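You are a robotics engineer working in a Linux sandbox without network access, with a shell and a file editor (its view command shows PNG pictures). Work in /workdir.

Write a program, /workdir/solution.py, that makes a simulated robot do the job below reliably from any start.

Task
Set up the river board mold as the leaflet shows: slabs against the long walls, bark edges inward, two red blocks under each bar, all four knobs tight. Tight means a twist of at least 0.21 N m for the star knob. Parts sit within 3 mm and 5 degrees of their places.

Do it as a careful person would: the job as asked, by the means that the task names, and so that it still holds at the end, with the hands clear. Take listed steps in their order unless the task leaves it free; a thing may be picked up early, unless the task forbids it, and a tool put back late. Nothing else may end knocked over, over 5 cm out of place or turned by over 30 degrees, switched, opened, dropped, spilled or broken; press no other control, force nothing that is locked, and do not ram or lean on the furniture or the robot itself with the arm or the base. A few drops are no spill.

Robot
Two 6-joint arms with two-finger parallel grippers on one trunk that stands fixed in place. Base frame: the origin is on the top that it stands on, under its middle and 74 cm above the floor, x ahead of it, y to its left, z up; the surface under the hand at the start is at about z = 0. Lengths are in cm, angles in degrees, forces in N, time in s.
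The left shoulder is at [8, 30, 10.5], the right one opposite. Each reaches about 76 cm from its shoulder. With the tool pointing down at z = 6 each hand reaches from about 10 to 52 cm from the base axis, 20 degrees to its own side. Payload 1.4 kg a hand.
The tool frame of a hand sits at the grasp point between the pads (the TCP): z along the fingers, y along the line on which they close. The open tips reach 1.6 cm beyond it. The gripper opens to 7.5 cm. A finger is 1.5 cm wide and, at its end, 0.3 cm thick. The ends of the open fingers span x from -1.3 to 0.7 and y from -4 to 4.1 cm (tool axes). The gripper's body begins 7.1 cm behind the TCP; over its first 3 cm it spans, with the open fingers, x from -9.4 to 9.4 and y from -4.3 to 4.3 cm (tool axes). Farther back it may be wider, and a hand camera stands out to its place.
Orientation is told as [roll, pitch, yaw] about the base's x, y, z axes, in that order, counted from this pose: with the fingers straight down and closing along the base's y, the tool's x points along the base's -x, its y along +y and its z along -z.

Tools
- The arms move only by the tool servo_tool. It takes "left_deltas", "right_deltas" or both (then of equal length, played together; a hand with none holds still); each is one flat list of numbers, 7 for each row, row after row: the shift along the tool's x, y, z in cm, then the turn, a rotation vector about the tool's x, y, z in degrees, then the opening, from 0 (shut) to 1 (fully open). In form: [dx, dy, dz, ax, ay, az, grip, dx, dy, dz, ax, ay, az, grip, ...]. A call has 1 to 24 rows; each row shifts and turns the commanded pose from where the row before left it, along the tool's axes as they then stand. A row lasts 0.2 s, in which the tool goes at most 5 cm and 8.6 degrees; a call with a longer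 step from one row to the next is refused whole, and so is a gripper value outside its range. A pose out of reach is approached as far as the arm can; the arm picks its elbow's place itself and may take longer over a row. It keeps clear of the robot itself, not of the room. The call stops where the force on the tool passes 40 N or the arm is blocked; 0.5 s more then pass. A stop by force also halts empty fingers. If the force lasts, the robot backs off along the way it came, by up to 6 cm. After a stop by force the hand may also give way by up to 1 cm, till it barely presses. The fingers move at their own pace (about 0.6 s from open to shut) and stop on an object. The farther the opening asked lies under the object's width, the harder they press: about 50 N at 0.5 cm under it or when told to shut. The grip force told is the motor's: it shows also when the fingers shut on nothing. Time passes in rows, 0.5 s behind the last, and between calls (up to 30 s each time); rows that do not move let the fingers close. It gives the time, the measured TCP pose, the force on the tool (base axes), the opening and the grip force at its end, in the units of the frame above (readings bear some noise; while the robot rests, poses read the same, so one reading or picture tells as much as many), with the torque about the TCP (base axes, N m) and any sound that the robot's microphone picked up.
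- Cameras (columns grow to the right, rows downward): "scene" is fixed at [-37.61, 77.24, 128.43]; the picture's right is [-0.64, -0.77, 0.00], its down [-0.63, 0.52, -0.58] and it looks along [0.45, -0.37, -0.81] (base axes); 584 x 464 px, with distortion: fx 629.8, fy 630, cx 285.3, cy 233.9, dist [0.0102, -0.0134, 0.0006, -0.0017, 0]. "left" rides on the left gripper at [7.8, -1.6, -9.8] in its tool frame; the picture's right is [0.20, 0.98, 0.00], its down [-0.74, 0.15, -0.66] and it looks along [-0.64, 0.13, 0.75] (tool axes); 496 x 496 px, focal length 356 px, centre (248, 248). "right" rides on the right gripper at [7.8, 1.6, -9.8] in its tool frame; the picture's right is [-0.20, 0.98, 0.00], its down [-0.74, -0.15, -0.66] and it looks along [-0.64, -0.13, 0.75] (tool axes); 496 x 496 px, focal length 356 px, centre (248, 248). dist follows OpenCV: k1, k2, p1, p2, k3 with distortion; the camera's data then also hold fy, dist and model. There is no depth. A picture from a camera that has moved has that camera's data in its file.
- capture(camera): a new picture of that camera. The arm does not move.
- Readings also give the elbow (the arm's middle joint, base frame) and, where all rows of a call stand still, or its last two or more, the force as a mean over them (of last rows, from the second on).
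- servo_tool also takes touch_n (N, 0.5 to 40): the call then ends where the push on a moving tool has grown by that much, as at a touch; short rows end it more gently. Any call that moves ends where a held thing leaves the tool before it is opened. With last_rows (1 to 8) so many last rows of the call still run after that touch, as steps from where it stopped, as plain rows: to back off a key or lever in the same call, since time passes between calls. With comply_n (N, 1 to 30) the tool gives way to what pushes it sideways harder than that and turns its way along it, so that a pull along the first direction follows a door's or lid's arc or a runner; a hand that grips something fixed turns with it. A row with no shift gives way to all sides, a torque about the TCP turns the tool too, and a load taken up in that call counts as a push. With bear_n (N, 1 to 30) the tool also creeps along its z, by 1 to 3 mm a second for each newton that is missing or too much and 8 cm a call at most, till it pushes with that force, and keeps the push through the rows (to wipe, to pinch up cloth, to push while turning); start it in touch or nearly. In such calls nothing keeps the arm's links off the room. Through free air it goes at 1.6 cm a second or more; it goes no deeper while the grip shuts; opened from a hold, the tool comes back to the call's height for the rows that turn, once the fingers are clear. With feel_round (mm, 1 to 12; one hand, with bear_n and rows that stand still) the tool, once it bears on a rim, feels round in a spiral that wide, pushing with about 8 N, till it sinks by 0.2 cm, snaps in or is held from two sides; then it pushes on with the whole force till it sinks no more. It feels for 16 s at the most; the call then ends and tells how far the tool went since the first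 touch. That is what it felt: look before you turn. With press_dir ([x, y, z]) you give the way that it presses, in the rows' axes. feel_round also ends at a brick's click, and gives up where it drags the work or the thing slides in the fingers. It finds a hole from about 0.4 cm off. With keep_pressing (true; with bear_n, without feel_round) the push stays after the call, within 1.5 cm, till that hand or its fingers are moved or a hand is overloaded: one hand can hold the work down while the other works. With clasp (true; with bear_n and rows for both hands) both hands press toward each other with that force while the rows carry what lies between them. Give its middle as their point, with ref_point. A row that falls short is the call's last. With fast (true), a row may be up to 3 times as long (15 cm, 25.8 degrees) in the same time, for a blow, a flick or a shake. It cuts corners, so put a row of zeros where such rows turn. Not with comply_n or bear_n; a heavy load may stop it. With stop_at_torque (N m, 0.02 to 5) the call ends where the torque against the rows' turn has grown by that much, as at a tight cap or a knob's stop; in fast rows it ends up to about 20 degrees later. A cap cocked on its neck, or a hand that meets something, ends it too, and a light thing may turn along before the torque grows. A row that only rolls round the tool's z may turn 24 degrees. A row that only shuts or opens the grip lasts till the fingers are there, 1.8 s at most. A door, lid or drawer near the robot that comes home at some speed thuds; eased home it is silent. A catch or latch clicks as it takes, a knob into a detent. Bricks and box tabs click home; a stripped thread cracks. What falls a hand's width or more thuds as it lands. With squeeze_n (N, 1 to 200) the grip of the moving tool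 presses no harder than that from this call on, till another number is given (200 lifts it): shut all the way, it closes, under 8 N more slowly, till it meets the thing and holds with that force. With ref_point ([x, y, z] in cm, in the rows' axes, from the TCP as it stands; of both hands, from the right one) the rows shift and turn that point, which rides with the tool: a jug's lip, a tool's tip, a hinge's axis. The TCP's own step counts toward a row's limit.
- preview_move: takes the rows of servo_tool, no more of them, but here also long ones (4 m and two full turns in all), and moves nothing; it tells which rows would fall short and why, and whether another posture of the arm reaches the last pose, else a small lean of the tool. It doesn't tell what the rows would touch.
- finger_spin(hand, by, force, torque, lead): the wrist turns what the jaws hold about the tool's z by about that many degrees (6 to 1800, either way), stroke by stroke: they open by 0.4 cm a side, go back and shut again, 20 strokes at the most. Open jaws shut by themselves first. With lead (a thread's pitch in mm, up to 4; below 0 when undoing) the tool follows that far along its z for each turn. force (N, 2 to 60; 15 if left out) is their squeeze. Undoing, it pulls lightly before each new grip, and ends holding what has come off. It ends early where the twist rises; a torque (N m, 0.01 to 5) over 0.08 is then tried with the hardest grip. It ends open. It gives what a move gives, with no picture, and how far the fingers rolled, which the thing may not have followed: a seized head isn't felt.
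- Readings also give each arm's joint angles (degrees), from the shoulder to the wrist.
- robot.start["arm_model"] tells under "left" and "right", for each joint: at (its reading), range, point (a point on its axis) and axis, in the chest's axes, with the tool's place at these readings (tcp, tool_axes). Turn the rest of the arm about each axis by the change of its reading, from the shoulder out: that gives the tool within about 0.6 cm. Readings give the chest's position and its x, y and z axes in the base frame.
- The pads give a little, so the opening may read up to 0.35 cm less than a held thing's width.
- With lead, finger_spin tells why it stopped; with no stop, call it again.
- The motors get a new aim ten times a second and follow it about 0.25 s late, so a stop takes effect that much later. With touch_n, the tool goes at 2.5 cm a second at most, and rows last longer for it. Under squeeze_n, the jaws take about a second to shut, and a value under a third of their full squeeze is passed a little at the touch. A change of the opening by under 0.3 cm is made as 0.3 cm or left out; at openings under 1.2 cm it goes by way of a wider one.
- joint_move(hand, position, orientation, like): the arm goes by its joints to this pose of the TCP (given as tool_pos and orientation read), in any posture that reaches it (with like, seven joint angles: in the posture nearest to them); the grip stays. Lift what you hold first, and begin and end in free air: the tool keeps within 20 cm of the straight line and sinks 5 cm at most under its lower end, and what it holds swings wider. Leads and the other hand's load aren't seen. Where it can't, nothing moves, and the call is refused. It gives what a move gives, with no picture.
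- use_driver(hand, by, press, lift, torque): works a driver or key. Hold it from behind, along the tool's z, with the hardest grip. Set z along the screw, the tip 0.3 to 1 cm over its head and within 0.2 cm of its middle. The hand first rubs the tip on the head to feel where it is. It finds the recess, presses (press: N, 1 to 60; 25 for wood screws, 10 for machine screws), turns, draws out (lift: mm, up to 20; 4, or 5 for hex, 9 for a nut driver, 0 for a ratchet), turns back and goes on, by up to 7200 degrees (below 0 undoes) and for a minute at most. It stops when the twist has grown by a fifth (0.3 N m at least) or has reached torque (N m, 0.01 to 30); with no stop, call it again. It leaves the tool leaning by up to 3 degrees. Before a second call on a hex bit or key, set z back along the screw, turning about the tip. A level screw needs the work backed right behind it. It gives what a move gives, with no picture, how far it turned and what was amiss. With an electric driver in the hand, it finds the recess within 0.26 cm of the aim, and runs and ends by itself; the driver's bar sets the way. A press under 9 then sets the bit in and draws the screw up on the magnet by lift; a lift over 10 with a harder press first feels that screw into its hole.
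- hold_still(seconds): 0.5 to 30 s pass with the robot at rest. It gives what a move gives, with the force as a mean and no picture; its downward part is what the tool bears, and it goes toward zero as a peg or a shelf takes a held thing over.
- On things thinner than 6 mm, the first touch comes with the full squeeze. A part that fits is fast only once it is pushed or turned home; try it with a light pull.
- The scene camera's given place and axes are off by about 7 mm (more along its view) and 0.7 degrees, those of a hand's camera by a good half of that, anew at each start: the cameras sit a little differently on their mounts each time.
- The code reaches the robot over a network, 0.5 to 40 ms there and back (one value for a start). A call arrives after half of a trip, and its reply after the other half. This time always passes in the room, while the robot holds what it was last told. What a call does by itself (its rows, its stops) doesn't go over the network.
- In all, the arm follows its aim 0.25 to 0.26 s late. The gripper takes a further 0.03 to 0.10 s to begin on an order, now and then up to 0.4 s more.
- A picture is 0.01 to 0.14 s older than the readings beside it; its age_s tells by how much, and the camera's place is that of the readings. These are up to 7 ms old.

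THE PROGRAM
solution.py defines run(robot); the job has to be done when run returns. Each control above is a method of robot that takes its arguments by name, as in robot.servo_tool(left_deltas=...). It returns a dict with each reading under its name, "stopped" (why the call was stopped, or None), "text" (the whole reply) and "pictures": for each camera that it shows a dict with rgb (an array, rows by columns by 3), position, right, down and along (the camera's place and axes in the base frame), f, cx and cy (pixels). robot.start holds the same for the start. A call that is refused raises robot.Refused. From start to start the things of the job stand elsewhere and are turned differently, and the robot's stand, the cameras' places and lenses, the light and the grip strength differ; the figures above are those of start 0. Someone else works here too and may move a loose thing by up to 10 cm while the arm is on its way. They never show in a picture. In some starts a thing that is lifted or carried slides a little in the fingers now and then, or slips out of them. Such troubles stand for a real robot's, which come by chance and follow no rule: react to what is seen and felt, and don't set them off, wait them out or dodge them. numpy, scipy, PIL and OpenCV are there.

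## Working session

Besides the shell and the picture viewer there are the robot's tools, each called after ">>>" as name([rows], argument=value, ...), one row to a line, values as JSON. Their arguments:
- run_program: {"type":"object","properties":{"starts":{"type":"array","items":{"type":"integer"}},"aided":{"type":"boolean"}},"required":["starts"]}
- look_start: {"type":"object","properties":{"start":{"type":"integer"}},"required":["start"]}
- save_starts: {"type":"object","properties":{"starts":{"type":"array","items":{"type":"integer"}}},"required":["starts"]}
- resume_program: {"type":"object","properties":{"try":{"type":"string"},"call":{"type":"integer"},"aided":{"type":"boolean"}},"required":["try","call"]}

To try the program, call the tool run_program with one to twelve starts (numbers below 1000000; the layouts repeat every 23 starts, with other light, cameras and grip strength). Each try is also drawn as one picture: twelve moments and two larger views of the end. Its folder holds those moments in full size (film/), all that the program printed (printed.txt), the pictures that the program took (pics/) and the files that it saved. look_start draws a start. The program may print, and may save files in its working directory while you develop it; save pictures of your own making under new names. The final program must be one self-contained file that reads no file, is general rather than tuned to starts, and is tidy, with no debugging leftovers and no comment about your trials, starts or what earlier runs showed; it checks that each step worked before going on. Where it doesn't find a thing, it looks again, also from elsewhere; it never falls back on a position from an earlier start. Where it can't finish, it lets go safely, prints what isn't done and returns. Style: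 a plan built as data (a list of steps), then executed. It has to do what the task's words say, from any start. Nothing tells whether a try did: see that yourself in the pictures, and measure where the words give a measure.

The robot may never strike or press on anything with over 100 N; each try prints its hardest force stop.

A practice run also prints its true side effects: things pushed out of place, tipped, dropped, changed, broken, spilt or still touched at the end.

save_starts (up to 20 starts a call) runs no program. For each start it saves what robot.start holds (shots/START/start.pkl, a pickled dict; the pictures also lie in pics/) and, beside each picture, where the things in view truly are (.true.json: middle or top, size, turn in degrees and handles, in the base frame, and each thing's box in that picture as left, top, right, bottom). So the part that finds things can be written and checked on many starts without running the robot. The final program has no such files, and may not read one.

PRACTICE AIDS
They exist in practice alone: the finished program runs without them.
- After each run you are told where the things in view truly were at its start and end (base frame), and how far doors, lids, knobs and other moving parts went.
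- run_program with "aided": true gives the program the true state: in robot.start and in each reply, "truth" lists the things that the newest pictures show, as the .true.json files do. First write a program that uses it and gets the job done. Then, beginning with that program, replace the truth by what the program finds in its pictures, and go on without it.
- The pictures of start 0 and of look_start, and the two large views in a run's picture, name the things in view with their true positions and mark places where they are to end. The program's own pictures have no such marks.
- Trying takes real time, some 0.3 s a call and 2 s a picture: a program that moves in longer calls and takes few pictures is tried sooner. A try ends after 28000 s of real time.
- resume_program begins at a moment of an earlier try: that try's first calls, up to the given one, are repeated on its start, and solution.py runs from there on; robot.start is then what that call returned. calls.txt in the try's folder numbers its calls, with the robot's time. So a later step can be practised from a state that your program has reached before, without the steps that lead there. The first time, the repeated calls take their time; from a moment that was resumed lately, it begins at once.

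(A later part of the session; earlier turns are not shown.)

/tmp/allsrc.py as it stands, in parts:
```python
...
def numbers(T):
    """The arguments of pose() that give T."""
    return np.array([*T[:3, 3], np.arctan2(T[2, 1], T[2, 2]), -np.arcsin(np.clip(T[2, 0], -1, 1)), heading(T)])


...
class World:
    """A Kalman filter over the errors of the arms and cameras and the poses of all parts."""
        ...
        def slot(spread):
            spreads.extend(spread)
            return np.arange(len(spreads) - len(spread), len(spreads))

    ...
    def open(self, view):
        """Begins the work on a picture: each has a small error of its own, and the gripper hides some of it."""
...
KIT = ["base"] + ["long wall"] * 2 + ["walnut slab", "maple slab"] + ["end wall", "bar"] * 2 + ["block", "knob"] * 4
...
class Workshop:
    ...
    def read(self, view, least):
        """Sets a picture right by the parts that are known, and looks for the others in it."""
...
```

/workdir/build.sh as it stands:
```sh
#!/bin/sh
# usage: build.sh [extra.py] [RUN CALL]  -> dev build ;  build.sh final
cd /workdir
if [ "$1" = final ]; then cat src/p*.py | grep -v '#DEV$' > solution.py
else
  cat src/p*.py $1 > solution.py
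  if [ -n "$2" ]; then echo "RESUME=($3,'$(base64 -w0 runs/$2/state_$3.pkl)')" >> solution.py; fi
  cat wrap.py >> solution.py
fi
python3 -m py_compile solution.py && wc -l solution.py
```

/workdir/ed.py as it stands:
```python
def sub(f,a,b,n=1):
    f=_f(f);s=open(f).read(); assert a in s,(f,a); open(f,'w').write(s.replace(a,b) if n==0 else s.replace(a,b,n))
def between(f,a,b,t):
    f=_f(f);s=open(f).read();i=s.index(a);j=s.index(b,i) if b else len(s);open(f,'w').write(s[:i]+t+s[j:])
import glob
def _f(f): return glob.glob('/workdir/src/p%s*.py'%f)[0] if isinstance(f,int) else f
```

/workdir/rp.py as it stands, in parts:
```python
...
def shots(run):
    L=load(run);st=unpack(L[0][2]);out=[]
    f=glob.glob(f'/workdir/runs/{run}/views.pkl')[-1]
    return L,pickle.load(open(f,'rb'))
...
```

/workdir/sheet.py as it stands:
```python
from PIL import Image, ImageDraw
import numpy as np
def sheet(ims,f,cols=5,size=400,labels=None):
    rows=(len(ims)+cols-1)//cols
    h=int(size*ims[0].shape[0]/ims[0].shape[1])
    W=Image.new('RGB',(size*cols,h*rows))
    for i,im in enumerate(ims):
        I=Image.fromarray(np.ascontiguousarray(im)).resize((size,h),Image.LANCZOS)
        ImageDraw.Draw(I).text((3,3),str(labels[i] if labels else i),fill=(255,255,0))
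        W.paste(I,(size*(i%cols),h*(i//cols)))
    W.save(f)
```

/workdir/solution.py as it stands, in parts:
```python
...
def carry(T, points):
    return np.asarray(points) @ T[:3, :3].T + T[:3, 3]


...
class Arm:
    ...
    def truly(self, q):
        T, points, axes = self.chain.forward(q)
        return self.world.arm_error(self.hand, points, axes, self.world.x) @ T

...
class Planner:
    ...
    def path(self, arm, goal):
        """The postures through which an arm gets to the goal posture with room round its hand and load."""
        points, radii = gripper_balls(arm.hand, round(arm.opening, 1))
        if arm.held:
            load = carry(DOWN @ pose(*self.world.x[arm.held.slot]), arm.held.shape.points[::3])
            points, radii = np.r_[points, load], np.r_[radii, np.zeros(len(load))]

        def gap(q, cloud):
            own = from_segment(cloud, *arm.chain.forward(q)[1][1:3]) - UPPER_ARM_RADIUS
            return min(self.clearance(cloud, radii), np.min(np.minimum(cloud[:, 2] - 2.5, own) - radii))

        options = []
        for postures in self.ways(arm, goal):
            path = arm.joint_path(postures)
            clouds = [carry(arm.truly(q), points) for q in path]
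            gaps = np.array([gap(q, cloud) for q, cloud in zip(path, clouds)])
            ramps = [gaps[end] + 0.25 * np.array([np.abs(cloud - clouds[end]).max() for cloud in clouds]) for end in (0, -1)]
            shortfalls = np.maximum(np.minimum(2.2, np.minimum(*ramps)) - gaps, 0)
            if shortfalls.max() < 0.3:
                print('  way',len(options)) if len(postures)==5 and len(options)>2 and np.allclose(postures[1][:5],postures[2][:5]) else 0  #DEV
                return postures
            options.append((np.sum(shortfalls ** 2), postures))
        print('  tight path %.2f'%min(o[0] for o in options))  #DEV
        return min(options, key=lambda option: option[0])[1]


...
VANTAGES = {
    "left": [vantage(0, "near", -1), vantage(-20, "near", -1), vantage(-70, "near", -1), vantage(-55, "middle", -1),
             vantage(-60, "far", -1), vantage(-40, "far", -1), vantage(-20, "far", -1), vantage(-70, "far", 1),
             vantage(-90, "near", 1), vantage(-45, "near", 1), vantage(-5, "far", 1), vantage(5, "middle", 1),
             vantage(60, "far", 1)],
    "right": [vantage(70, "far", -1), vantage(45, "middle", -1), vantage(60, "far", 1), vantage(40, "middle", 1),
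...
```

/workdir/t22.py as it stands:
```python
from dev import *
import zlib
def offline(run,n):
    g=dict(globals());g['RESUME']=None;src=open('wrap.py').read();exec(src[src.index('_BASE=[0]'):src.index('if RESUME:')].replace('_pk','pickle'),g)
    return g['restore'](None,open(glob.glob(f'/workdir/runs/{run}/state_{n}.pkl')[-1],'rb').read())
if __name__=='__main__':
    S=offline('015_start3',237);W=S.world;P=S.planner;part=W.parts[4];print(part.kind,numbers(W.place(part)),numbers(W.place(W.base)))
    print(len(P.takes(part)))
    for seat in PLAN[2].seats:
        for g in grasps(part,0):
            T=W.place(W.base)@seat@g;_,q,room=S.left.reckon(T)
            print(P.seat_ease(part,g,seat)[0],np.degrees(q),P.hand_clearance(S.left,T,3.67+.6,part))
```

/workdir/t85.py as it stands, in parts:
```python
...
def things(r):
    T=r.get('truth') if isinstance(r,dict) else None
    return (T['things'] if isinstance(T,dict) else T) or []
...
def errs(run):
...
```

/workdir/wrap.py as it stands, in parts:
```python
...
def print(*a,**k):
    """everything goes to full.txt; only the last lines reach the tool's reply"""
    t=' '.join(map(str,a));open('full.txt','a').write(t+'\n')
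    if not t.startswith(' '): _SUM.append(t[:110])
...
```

```bash
cd /workdir; grep -n "pic\b\|pic \|follow base\|INSPECT\|laid\|checkpoint" runs/050_start105/full.txt | grep -v admits | sed -n '1,110p' | cut -c1-130 | paste -sd' ' | sed 's/ [0-9]*: */ /g' | fold -w 230; cat t85.py | head -40; cat rp.py
```

```text
1: == checkpoint 572  t=853 [pic 0] == checkpoint 608 trouble t=880 == checkpoint 610  t=885 [pic 1] [pic 2] [pic 3] [pic 4] [pic 5] [pic 6] [pic 7] follow base 0.88 0.03 [pic 8] follow base 0.83 0.03 follow base 0.85 0.4 [pic 9] 
follow base 0.86 0.03 follow base 0.85 0.4 laid [ 0.22 -0.38  0.95] ('true', array([0.23, 0.42, 0.2 ])) [pic 10] follow base 0.89 0.03 INSPECT block [0.48 0.26 0.11] [0.48 0.26 0.11] ('true', array([0.23, 0.42, 0.2 ])) == checkpoi
nt 778  t=971 [pic 11] follow base 0.86 0.03 follow base 0.86 0.4 INSPECT maple slab [1.   2.17 0.14] [1.   2.64 0.26] ('true', array([ 1.24,  0.38, -0.  ])) == checkpoint 781  t=976 [pic 12] follow base 0.84 0.03 follow base 0.85
 0.4 INSPECT walnut slab [-3.14  0.66  0.12] [3.14 0.73 0.14] ('true', array([-2.89,  0.38, -0.  ])) [pic 13] follow base 0.75 0.03 follow base 0.75 0.4 INSPECT walnut slab [-1.15  0.61 -0.03] [1.15 0.64 0.03] ('true', array([-0.7
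, -0.1, -0. ])) == checkpoint 806  t=1007 [pic 14] follow base 0.92 0.03 INSPECT block [0.65 0.73 0.24] [0.65 0.73 0.24] ('true', array([ 0.47, -0.55,  0.2 ])) == checkpoint 809  t=1010 [pic 15] follow base 0.9 0.03 INSPECT block 
[1.12 2.48 0.12] [1.12 2.48 0.12] ('true', array([0.48, 4.33, 0.2 ])) == checkpoint 812 trouble t=1013 == checkpoint 814  t=1015 [pic 16] follow base 0.86 0.03 follow base 0.86 0.4 INSPECT block [-0.03  0.27  0.37] [0.03 0.27 0.37
] ('true', array([-0.38,  1.32,  0.2 ])) == checkpoint 817  t=1019 [pic 17] follow base 0.89 0.03 INSPECT block [0.92 2.31 0.36] [0.92 2.31 0.36] ('true', array([1.45, 3.81, 0.2 ])) == checkpoint 820 trouble t=1022 == checkpoint 8
22  t=1024 [pic 18] [pic 19] [pic 20] follow base 0.78 0.03 follow base 0.78 0.4 [pic 21] follow base 0.78 0.03 follow base 0.78 0.4 [pic 22] follow base 0.79 0.03 follow base 0.79 0.4 laid [ 0.63 -0.34  2.72] ('true', array([1.15
, 2.2 , 1.2 ])) [pic 23] follow base 0.8 0.03 follow base 0.79 0.4 INSPECT block [1.23 1.01 0.13] [1.23 1.01 0.13] ('true', array([1.15, 2.2 , 0.2 ])) == checkpoint 846  t=1047 [pic 24] [pic 25] [pic 26] follow base 0.83 0.03 foll
ow base 0.8 0.4 [pic 27] follow base 0.81 0.03 follow base 0.81 0.4 [pic 28] follow base 0.82 0.03 follow base 0.82 0.4 laid [0.66 0.49 2.71] ('true', array([2.17, 0.9 , 1.2 ])) [pic 29] follow base 0.87 0.03 follow base 0.86 0.4 
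INSPECT block [1.18 0.31 0.13] [1.18 0.31 0.13] ('true', array([2.17, 0.9 , 0.2 ])) == checkpoint 872  t=1071 [pic 30] [pic 31] [pic 32] follow base 0.91 0.03 [pic 33] follow base 0.91 0.03 [pic 34] follow base 0.74 0.03 follow ba
se 0.73 0.4 INSPECT bar [0.01 0.11 0.8 ] [0.01 0.17 1.36] ('true', array([1.25, 1.12, 0.08])) == checkpoint 897  t=1102 [pic 35] [pic 36] [pic 37] [pic 38] [pic 39] follow base 0.9 0.03 [pic 40] follow base 0.88 0.03 [pic 41]
"""true errors, with the mold's frame taken from the knobs"""
from dev import *
def things(r):
    T=r.get('truth') if isinstance(r,dict) else None
    return (T['things'] if isinstance(T,dict) else T) or []
SE={'red block':[(x,y) for x in(-6,6) for y in(-3.9,3.9)],'slab':[(0,-3.6),(0,3.6)],'yellow end wall':[(-11.5,0),(11.5,0)],'long white wall':[(0,-7),(0,7)],'clamp bar':[(-6,0),(6,0)],'knob':[(x,y) for x in(-6,6) for y in(-7,7)]}
def errs(run):
    L=load(run);fr=[things(l[2]) for l in L if things(l[2])]
    if not fr: return
    out={}
    b=[t for F in fr for t in F if t['name']=='mold base'][-1]
    B=pose(*b['centre'][:2],0,yaw=rad(b['yaw']))
    def last(k,s):
        e=None
        for F in fr[-120:]:
            for t in F:
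                if k in t['name'] and t['centre'][2]>2.5:
                    d=carry(inverse(B),t['centre'])[:2]-s
                    if np.linalg.norm(d)<1.5: e=d
        return e
    K=[(s,last('knob',s)) for s in SE['knob']];K=[(s,e) for s,e in K if e is not None]+[((0,0),np.zeros(2))]
    if len(K)<3: return
    A=np.vstack([[[1,0,-s[1]],[0,1,s[0]]] for s,e in K]);c=np.linalg.lstsq(A,np.concatenate([e for s,e in K]),rcond=None)[0]
    B=B@pose(c[0],c[1],yaw=c[2])
    for k,SS in SE.items(): out[k]=[(s,last(k,s)) for s in SS]
    return B,out
ALL={}
for r in sys.argv[1:]:
    for f in sorted(glob.glob(f'runs/{r}')):
        o=errs(f[5:])
        if not o: continue
        B,o=o
        print(f[5:],' | '.join(k.split()[-1]+' '+' '.join('?' if e is None else '%.1f'%(10*np.linalg.norm(e)) for s,e in v) for k,v in o.items() if k!='knob'))
        for k,v in o.items(): ALL.setdefault(k,[]).extend([(*(10*e),*(10*e*np.where(np.array(s)<0,-1,1)),*(10*B[:2,:2]@e)) for s,e in v if e is not None])
for k,v in ALL.items():
    v=np.array(v);print(k,len(v),'mean',v.mean(0),'sd',v.std(0),'max',np.sort(np.linalg.norm(v[:,:2],axis=1))[-6:])
"""usage: rp.py RUN i j k : overlays of pictures i j k (numbers among the captures) using the logged estimate"""
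from dev import *
import zlib
def shots(run):
    L=load(run);st=unpack(L[0][2]);out=[]
    f=glob.glob(f'/workdir/runs/{run}/views.pkl')[-1]
    return L,pickle.load(open(f,'rb'))
def build(L,snap):
    i,hand,x,P,parts,rd=snap
    W=World(KIT);W.x=x;W.P=P.astype(float)
    for p,(a,k) in zip(W.parts,parts): p.parent=W.parts[a] if isinstance(a,int) else a;p.known=bool(k);p.form=k if isinstance(k,str) else p.kind
    r=Reading.__new__(Reading);vars(r).update(rd)
    v=View(unpack(L[i][2])['pictures'][hand],r);x0=W.x.copy();P0=W.P.copy();W.open(v);W.x=x0;W.P=P0
    return W,v
if __name__=='__main__':
    L,S=shots(sys.argv[1]);print(len(S),[(k,s[0]) for k,s in enumerate(S)] if len(sys.argv)<3 else '')
    ims=[];ks=[int(a) for a in sys.argv[2:]]
    for k in ks: W,v=build(L,S[k]);ims.append(overlay(W,v))
    if ims: sheet(ims,'view/a.png',cols=min(3,len(ims)),size=992 if len(ims)==1 else 800 if len(ims)==2 else 620,labels=ks)
```

```bash
cd /workdir; python3 rp.py 050_start105 15 17; python3 - <<'E'
import sys;sys.argv=['x']
exec(open('t85.py').read().split('ALL={}')[0])
L,S=__import__('rp').shots('050_start105')
for k,s in enumerate(S):
    W=World(KIT);W.x=s[2]
    b=[t for t in things(L[s[0]][2]) if t['name']=='mold base']
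    if k in (7,8,10,11,13,15,17,23,29,33,40,50,60): print(k,W.x[W.base.slot][[0,1,2]],np.degrees(W.x[W.base.slot][5]),b[0]['centre'] if b else '',b[0]['yaw'] if b else '')
B,o=errs('050_start105');print(numbers(B),np.degrees(numbers(B)[5]))
for k,v in o.items(): print(k,[(s,None if e is None else 10*e) for s,e in v])
E
```

```text
64 
7 [34.08 22.92 -0.01] 166.07899383640552 [33.7, 23.1, 3.8] -14.0
8 [34.08 22.95 -0.01] 166.06357072117672 [33.7, 23.1, 3.8] -14.0
10 [34.09 23.01 -0.01] 166.0794331622929 [33.7, 23.1, 3.8] -14.0
11 [34.09 22.99 -0.01] 166.01697328818437 [33.7, 23.1, 3.8] -14.0
13 [34.11 23.01 -0.01] 166.0660841650926 [33.7, 23.1, 3.8] -14.0
15 [34.16 23.   -0.01] 166.04476739657449 [33.7, 23.1, 3.8] -14.0
17 [34.16 23.   -0.01] 166.0126476664295 [33.7, 23.1, 3.8] -14.0
23 [34.17 22.89 -0.01] 166.0458582324039 [33.7, 23.1, 3.8] -14.0
29 [34.15 22.9  -0.01] 166.09951754717707 [33.7, 23.1, 3.8] -14.0
33 [34.14 22.91 -0.02] 166.06062326513785 [33.7, 23.1, 3.8] -14.0
40 [34.19 22.95 -0.02] 166.0737971601125 [33.7, 23.1, 3.8] -14.0
50 [34.19 22.96 -0.02] 166.00942481025427 [33.7, 23.1, 3.8] -14.0
60 [34.23 23.02 -0.02] 166.15439337876623 [33.7, 23.1, 3.8] -14.0
[33.73 23.09  0.    0.   -0.   -0.25] -14.376628999073537
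red block [((-6, -3.9), array([1.45, 0.33])), ((-6, 3.9), array([ 0.77, -2.49])), ((6, -3.9), array([1.27, 0.07])), ((6, 3.9), array([ 0.33, -1.78]))]
slab [((0, -3.6), array([-0.35, -0.15])), ((0, 3.6), array([-1.26, -0.12]))]
yellow end wall [((-11.5, 0), array([-0.05,  0.52])), ((11.5, 0), array([ 0.62, -1.26]))]
long white wall [((0, -7), array([1.06, 0.15])), ((0, 7), array([0.23, 0.33]))]
clamp bar [((-6, 0), array([ 0.02, -0.85])), ((6, 0), array([ 0.8 , -0.86]))]
knob [((-6, -7), array([0.19, 0.03])), ((-6, 7), None), ((6, -7), array([ 0.  , -0.23])), ((6, 7), array([0.14, 0.2 ]))]
```

View /workdir/view/a.png

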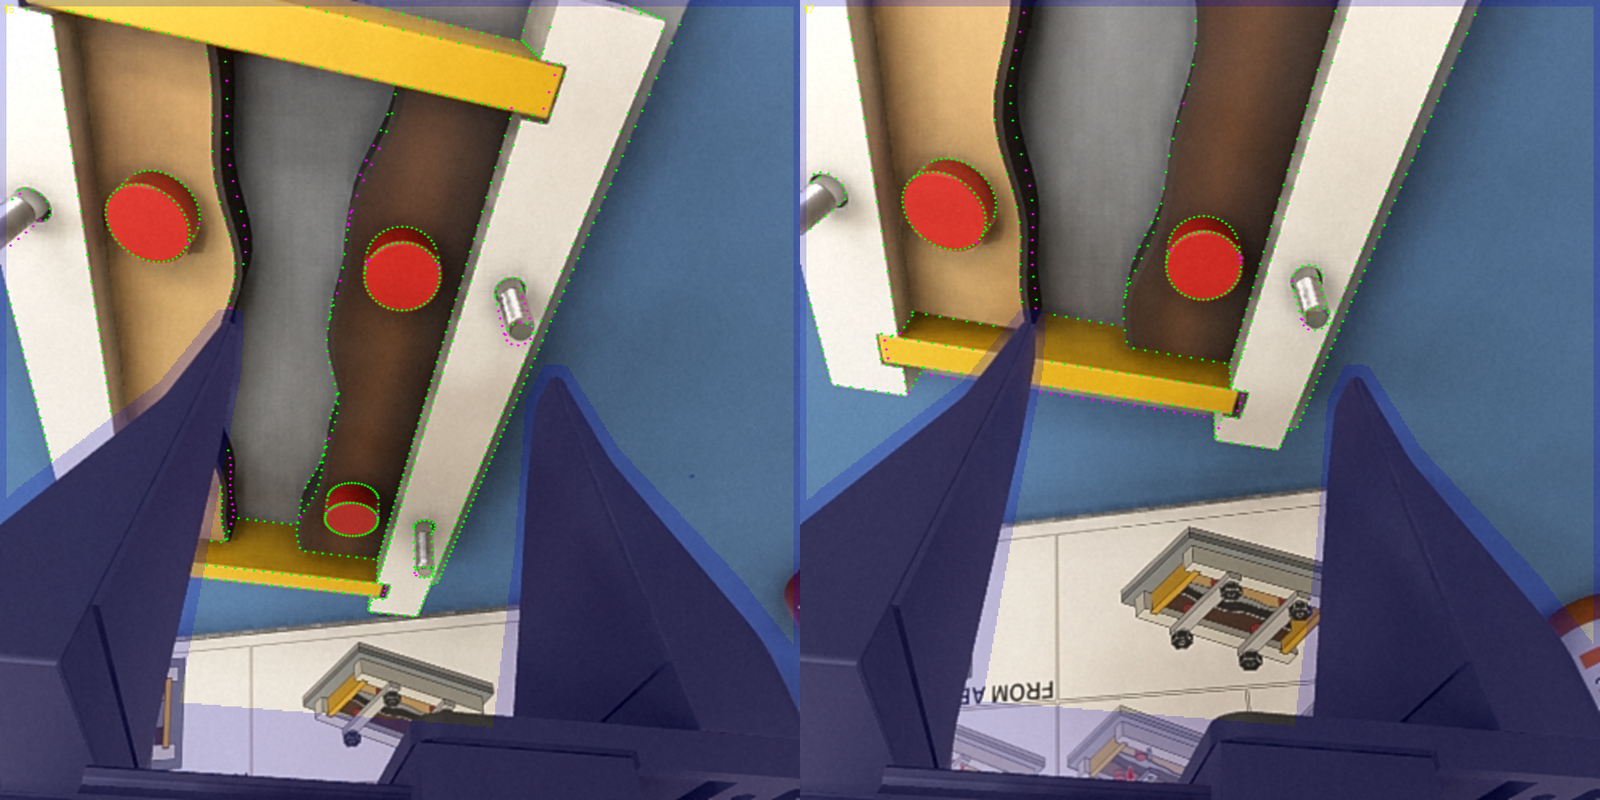

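```bash
cd /workdir; python3 - <<'E'
from dev import *
import rp
for run in ('047_start105','050_start105'):
  L,S=rp.shots(run);W=World(KIT);last=None
  for k,s in enumerate(S):
    x=s[2];P=s[3];row=[]
    for i in (1,2,5,7):
        p=W.parts[i]
        if s[4][i][0]==0 and s[4][i][1]:
            v=x[p.slot][:3].copy();
            if i<3: v[1]-=7*np.sign(v[1])
            else: v[0]-=11.5*np.sign(v[0])
            v[2]-=2.2
            row.append('%s(%.1f)'%(np.round(10*v,1),10*np.sqrt(P[p.slot[1],p.slot[1]])))
    if row and s[1]=='left' and k%3==0 and (run[:3]=='047' or k<25): print(run[:3],k,x[W.base.slot][:2],'%.2f'%np.degrees(x[W.base.slot][5]),*row)
E
sed -n '/def match(/,/def match_fingers/p' src/p3*.py; sed -n '/def follow/,/^$/p' src/p3*.py
```

```text
047 30 [34.11 22.89] 165.98 [0.5 0.2 1. ](0.3)
047 33 [34.1  22.92] 165.98 [0.4 0.  0.7](0.3)
047 36 [34.1  22.93] 165.94 [ 0.8 -0.1  0.6](0.4) [ 0.3 -0.1  0.3](0.2)
047 39 [34.09 22.89] 165.94 [0.7 0.  0.4](0.3) [ 0.3 -0.1  0.2](0.2)
047 42 [34.09 22.86] 165.88 [0.7 0.3 0.6](0.2) [ 0.2 -0.   0.2](0.1)
047 45 [34.11 22.9 ] 165.78 [0.7 0.3 0.7](0.2) [0.1 0.1 0.1](0.1)
047 48 [34.09 22.92] 165.79 [0.7 0.4 0.7](0.2) [0.1 0.1 0.1](0.1) [0.4 1.4 1.7](0.6)
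047 51 [34.05 22.85] 165.80 [0.7 0.4 0.8](0.2) [0.2 0.2 0.3](0.1) [0.4 1.4 1.7](0.5)
047 54 [34.03 22.78] 165.77 [0.8 0.4 0.8](0.2) [0.2 0.2 0.3](0.1) [0.4 1.4 1.7](0.5)
047 57 [34.01 22.81] 165.76 [0.7 0.4 0.9](0.2) [0.2 0.2 0.3](0.1) [ 0.3 -0.2  1.3](0.7) [0.4 1.3 1.7](0.5)
047 60 [34.06 22.89] 165.72 [0.7 0.3 0.8](0.1) [0.2 0.1 0.3](0.1) [ 0.3 -0.2  1.3](0.7) [0.4 1.3 1.6](0.5)
047 63 [34.1  22.97] 165.66 [0.7 0.2 0.7](0.1) [0.2 0.1 0.3](0.1) [0.2 0.3 0.4](0.5) [0.4 1.3 1.5](0.5)
047 66 [34.1  22.96] 165.69 [0.8 0.4 0.7](0.2) [ 0.6 -0.6  0.4](0.4) [0.  0.1 0.5](0.8) [0.4 1.3 1.5](0.8)
047 69 [34.14 23.01] 165.75 [0.7 0.5 0.7](0.2) [ 0.6 -0.5  0.3](0.2) [0.2 0.1 0.4](0.8) [0.5 1.3 1.5](0.8)
047 72 [34.15 23.02] 165.73 [0.6 0.5 0.7](0.2) [ 0.8 -0.6  0.3](0.2) [0.2 0.1 0.4](0.7) [0.5 1.2 1.5](0.8)
047 75 [34.14 23.03] 165.79 [0.6 0.5 0.7](0.2) [ 0.8 -0.7  0.3](0.2) [ 0.2 -0.   0.5](0.7) [0.5 1.2 1.5](0.8)
047 78 [34.14 23.02] 165.76 [0.5 0.6 0.7](0.4) [ 0.9 -0.8  0.3](0.4) [-0.  -0.1  0.5](0.9) [0.5 1.2 1.5](1.0)
047 84 [34.13 23.05] 165.86 [0.4 0.6 0.6](0.2) [ 0.9 -0.8  0.3](0.3) [-0.  -0.   0.5](0.9) [0.3 1.3 1.3](0.9)
047 87 [34.12 23.11] 165.97 [0.4 0.5 0.5](0.2) [ 0.9 -0.9  0.3](0.2) [-0.1  0.   0.4](0.8) [0.  1.1 1.3](0.8)
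047 90 [34.11 23.07] 166.05 [0.4 0.5 0.5](0.2) [ 0.9 -1.   0.3](0.2) [-0.1  0.   0.4](0.8) [0.9 0.9 1.1](0.8)
047 93 [34.1  22.92] 166.08 [0.4 0.4 0.4](0.1) [ 0.9 -1.   0.3](0.1) [-0.1  0.1  0.3](0.8) [1.  0.9 1. ](0.7)
047 99 [34.12 22.91] 166.10 [0.4 0.3 0.4](0.1) [ 0.9 -1.   0.3](0.1) [-0.1  0.1  0.3](0.8) [1.  0.9 1. ](0.7)
047 102 [34.09 22.88] 165.99 [0.4 0.3 0.3](0.1) [ 0.9 -1.   0.3](0.1) [-0.1 -0.   0.3](0.6) [1.  0.9 1. ](0.7)
047 105 [34.07 22.89] 166.01 [0.4 0.3 0.3](0.1) [ 0.9 -1.   0.3](0.1) [-0.1 -0.1  0.3](0.6) [1.  0.8 1. ](0.7)
047 108 [34.08 22.86] 166.00 [0.4 0.3 0.3](0.1) [ 0.9 -1.   0.3](0.1) [-0.1 -0.1  0.3](0.6) [1.  0.8 1. ](0.6)
047 111 [34.07 22.84] 166.01 [0.4 0.3 0.3](0.1) [ 0.9 -1.   0.3](0.1) [-0.1 -0.   0.2](0.6) [1.1 0.7 1. ](0.6)
050 6 [34.06 22.88] 166.05 [0.5 0.2 0.3](0.1) [ 0.9 -1.   0.3](0.1) [-0.1 -0.   0.2](0.6) [1.1 0.7 1. ](0.6)
050 9 [34.09 22.99] 166.07 [0.5 0.2 0.3](0.1) [ 0.9 -1.   0.3](0.1) [-0.1 -0.   0.2](0.6) [1.1 0.6 1. ](0.4)
050 12 [34.11 23.01] 166.03 [0.5 0.2 0.3](0.1) [ 0.9 -1.   0.3](0.1) [-0.1 -0.   0.2](0.6) [1.1 0.6 1. ](0.4)
050 15 [34.16 23.  ] 166.04 [0.5 0.2 0.3](0.2) [ 0.6 -1.1  0.3](0.2) [ 0.3 -0.1  0.2](0.8) [1.1 0.5 1. ](0.6)
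050 18 [34.16 23.  ] 166.01 [0.3 0.2 0.3](0.2) [ 0.5 -1.   0.3](0.2) [ 0.4 -0.   0.2](0.7) [1.  0.5 1. ](0.6)
050 21 [34.17 22.93] 166.03 [0.1 0.2 0.3](0.2) [ 0.4 -1.   0.3](0.1) [ 0.3 -0.   0.2](0.7) [0.7 0.4 0.8](0.6)
050 24 [34.18 22.9 ] 166.05 [0.1 0.2 0.2](0.2) [ 0.4 -1.   0.3](0.1) [ 0.3 -0.1  0.2](0.7) [0.6 0.4 0.7](0.5)
    def match(self, view, parts, least=0.45, few=14):
        """Fits the parts' edges to the picture and returns the share that agrees (None if too few should show).

        The state takes the result over only when that share is at least the one asked for.
        """
        before = self.x.copy()
        sight = self.sight(view, parts)
        if len(sight.pixels) < few:
            return None
        values, vectors = np.linalg.eigh(self.P)
        root = vectors[:, values > 1e-11] * np.sqrt(values[values > 1e-11])
        change = self.search(view, sight, root)
        for widths in ((3.0, 2.0, 1.5), (1.5, 1.0, 0.8, 0.8)):
            self.x = before + root @ change
            sight = self.sight(view, parts)
            if len(sight.pixels) < few:
                self.x = before
                return None
            J, start = sight.jacobian @ root, change
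            strength, offsets = view.edges(sight, 9)
            rows = np.arange(len(J))
            for width in widths:
                misses = offsets - (J @ (change - start))[:, None]
                weights = strength * np.exp(-0.5 * (misses / width) ** 2)
                best = weights.argmax(axis=1)
                weight = weights[rows, best] / (1.0 + len(J) / 60)
                information = np.eye(len(change)) + J.T @ (J * weight[:, None])
                change = np.linalg.solve(information, J.T @ (weight * (offsets[rows, best] + J @ start)))
        leverage = np.sum(J @ np.linalg.inv(np.eye(len(change)) + J.T @ J / 60) * J, axis=1) ** 0.75 + 1e-9
        share = np.average(np.max((strength > 0.25) * (np.abs(misses) < 1.3), axis=1), weights=leverage)
        if share < least:
            self.x = before
        else:
            self.x, self.P = before + root @ change, root @ np.linalg.solve(information, root.T)
        return share

    def follow(self, view, parts, spreads, least):
        """Matches parts of which the first may have moved, by the least of these spreads that explains the picture.

        Tells whether they show (None if too little of them should).
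        """
        x, P = self.x.copy(), self.P.copy()
        best, shown = (least, x, P), None
        for spread in spreads:
            self.x, self.P = x.copy(), P.copy()
            self.loosen(parts[0].slot, spread)
            share = self.match(view, parts, least)
            print('   follow',parts[0].kind,share and round(share,2),spread[0])  #DEV
            if share is not None:
                if share >= best[0] + 0.12 * bool(shown):
                    best = (share, self.x, self.P)
                shown = best[1] is not x
                if share > 0.88:
                    break
        _, self.x, self.P = best
        return shown

    def match_fingers(self, view, least=0.85):
    def follow(self, view, parts, spreads, least):
        """Matches parts of which the first may have moved, by the least of these spreads that explains the picture.
```

```bash
cd /workdir; rm -rf src_bak9; cp -r src src_bak9; ./build.sh final; awk 'length>124' solution.py | head; grep -n "DEV\|checkpoint\|TRU(\|open(" solution.py; grep -n "print(" solution.py; python3 -m pyflakes solution.py 2>&1 | head; sed -n 1,30p solution.py
```

```text
1825 solution.py
            ramps = [gaps[end] + 0.25 * np.array([np.abs(cloud - clouds[end]).max() for cloud in clouds]) for end in (0, -1)]
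        """Pushes a slab against the long wall by its bark edge, and to the middle by way of the end wall that it is near."""
        """Turns the tool clockwise about a stud. Returns the angle that it got through, and whether the twist stopped it."""
507:    def open(self, view):
661:        self.open(view)
981:        self.world.open(view)
1300:            world.open(view)
1309:        world.open(view)
1492:                    print("While clearing a hand:", trouble)
1809:            print(f"Trouble with the {part.kind}: {trouble}")
1823:        print("Trouble:", trouble)
1825:    print("Not done: " + "; ".join(step.name for step in steps) if steps else "The mold is set up.")
python3.13: No module named pyflakes
"""Sets up the river board mold: long walls, end walls, slabs, blocks, bars and knobs.

Lengths are in cm, angles in radians unless a name says otherwise, poses are 4 x 4 matrices.
"""
import functools
import itertools
from collections import namedtuple

import cv2
import numpy as np
from scipy.spatial.transform import Rotation

rad = np.radians


# ---------------------------------------------------------------- poses

def turn(vector):
    """The rotation matrix of a rotation vector."""
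    return cv2.Rodrigues(np.asarray(vector, float))[0]


def turn_vector(matrix):
    return Rotation.from_matrix(matrix).as_rotvec()


def pose(x=0.0, y=0.0, z=0.0, roll=0.0, pitch=0.0, yaw=0.0):
    cr, sr, cp, sp, cy, sy = np.cos(roll), np.sin(roll), np.cos(pitch), np.sin(pitch), np.cos(yaw), np.sin(yaw)
    return np.array([[cy * cp, cy * sp * sr - sy * cr, cy * sp * cr + sy * sr, x],
                     [sy * cp, sy * sp * sr + cy * cr, sy * sp * cr - cy * sr, y],
```

```bash
cd /workdir; python3 - <<'E'
from ed import *
sub(6,'''            ramps = [gaps[end] + 0.25 * np.array([np.abs(cloud - clouds[end]).max() for cloud in clouds]) for end in (0, -1)]
''','''            ramps = [gaps[end] + 0.25 * np.abs(clouds - clouds[end]).max(axis=(1, 2)) for end in (0, -1)]
''')
sub(6,"clouds = [carry(arm.truly(q), points) for q in path]","clouds = np.array([carry(arm.truly(q), points) for q in path])")
sub(7,"Pushes a slab against the long wall by its bark edge, and to the middle by way of the end wall that it is near.","Pushes a slab against the long wall by its bark edge, and to the middle by way of the nearer end wall.")
sub(7,"Turns the tool clockwise about a stud. Returns the angle that it got through, and whether the twist stopped it.","Turns the tool clockwise about a stud. Returns the angle turned, and whether the twist stopped it.")
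E
python3 - <<'E'
from t22 import *
S=offline('047_start105',572);print(len(S.planner.path(S.left,VANTAGES['left'][4])),len(S.planner.path(S.arms['right'],VANTAGES['right'][3])))
E
./build.sh final; cp solution.py final_v1.py; awk 'length>124' solution.py | head
```

```text
3 3
1825 solution.py
```

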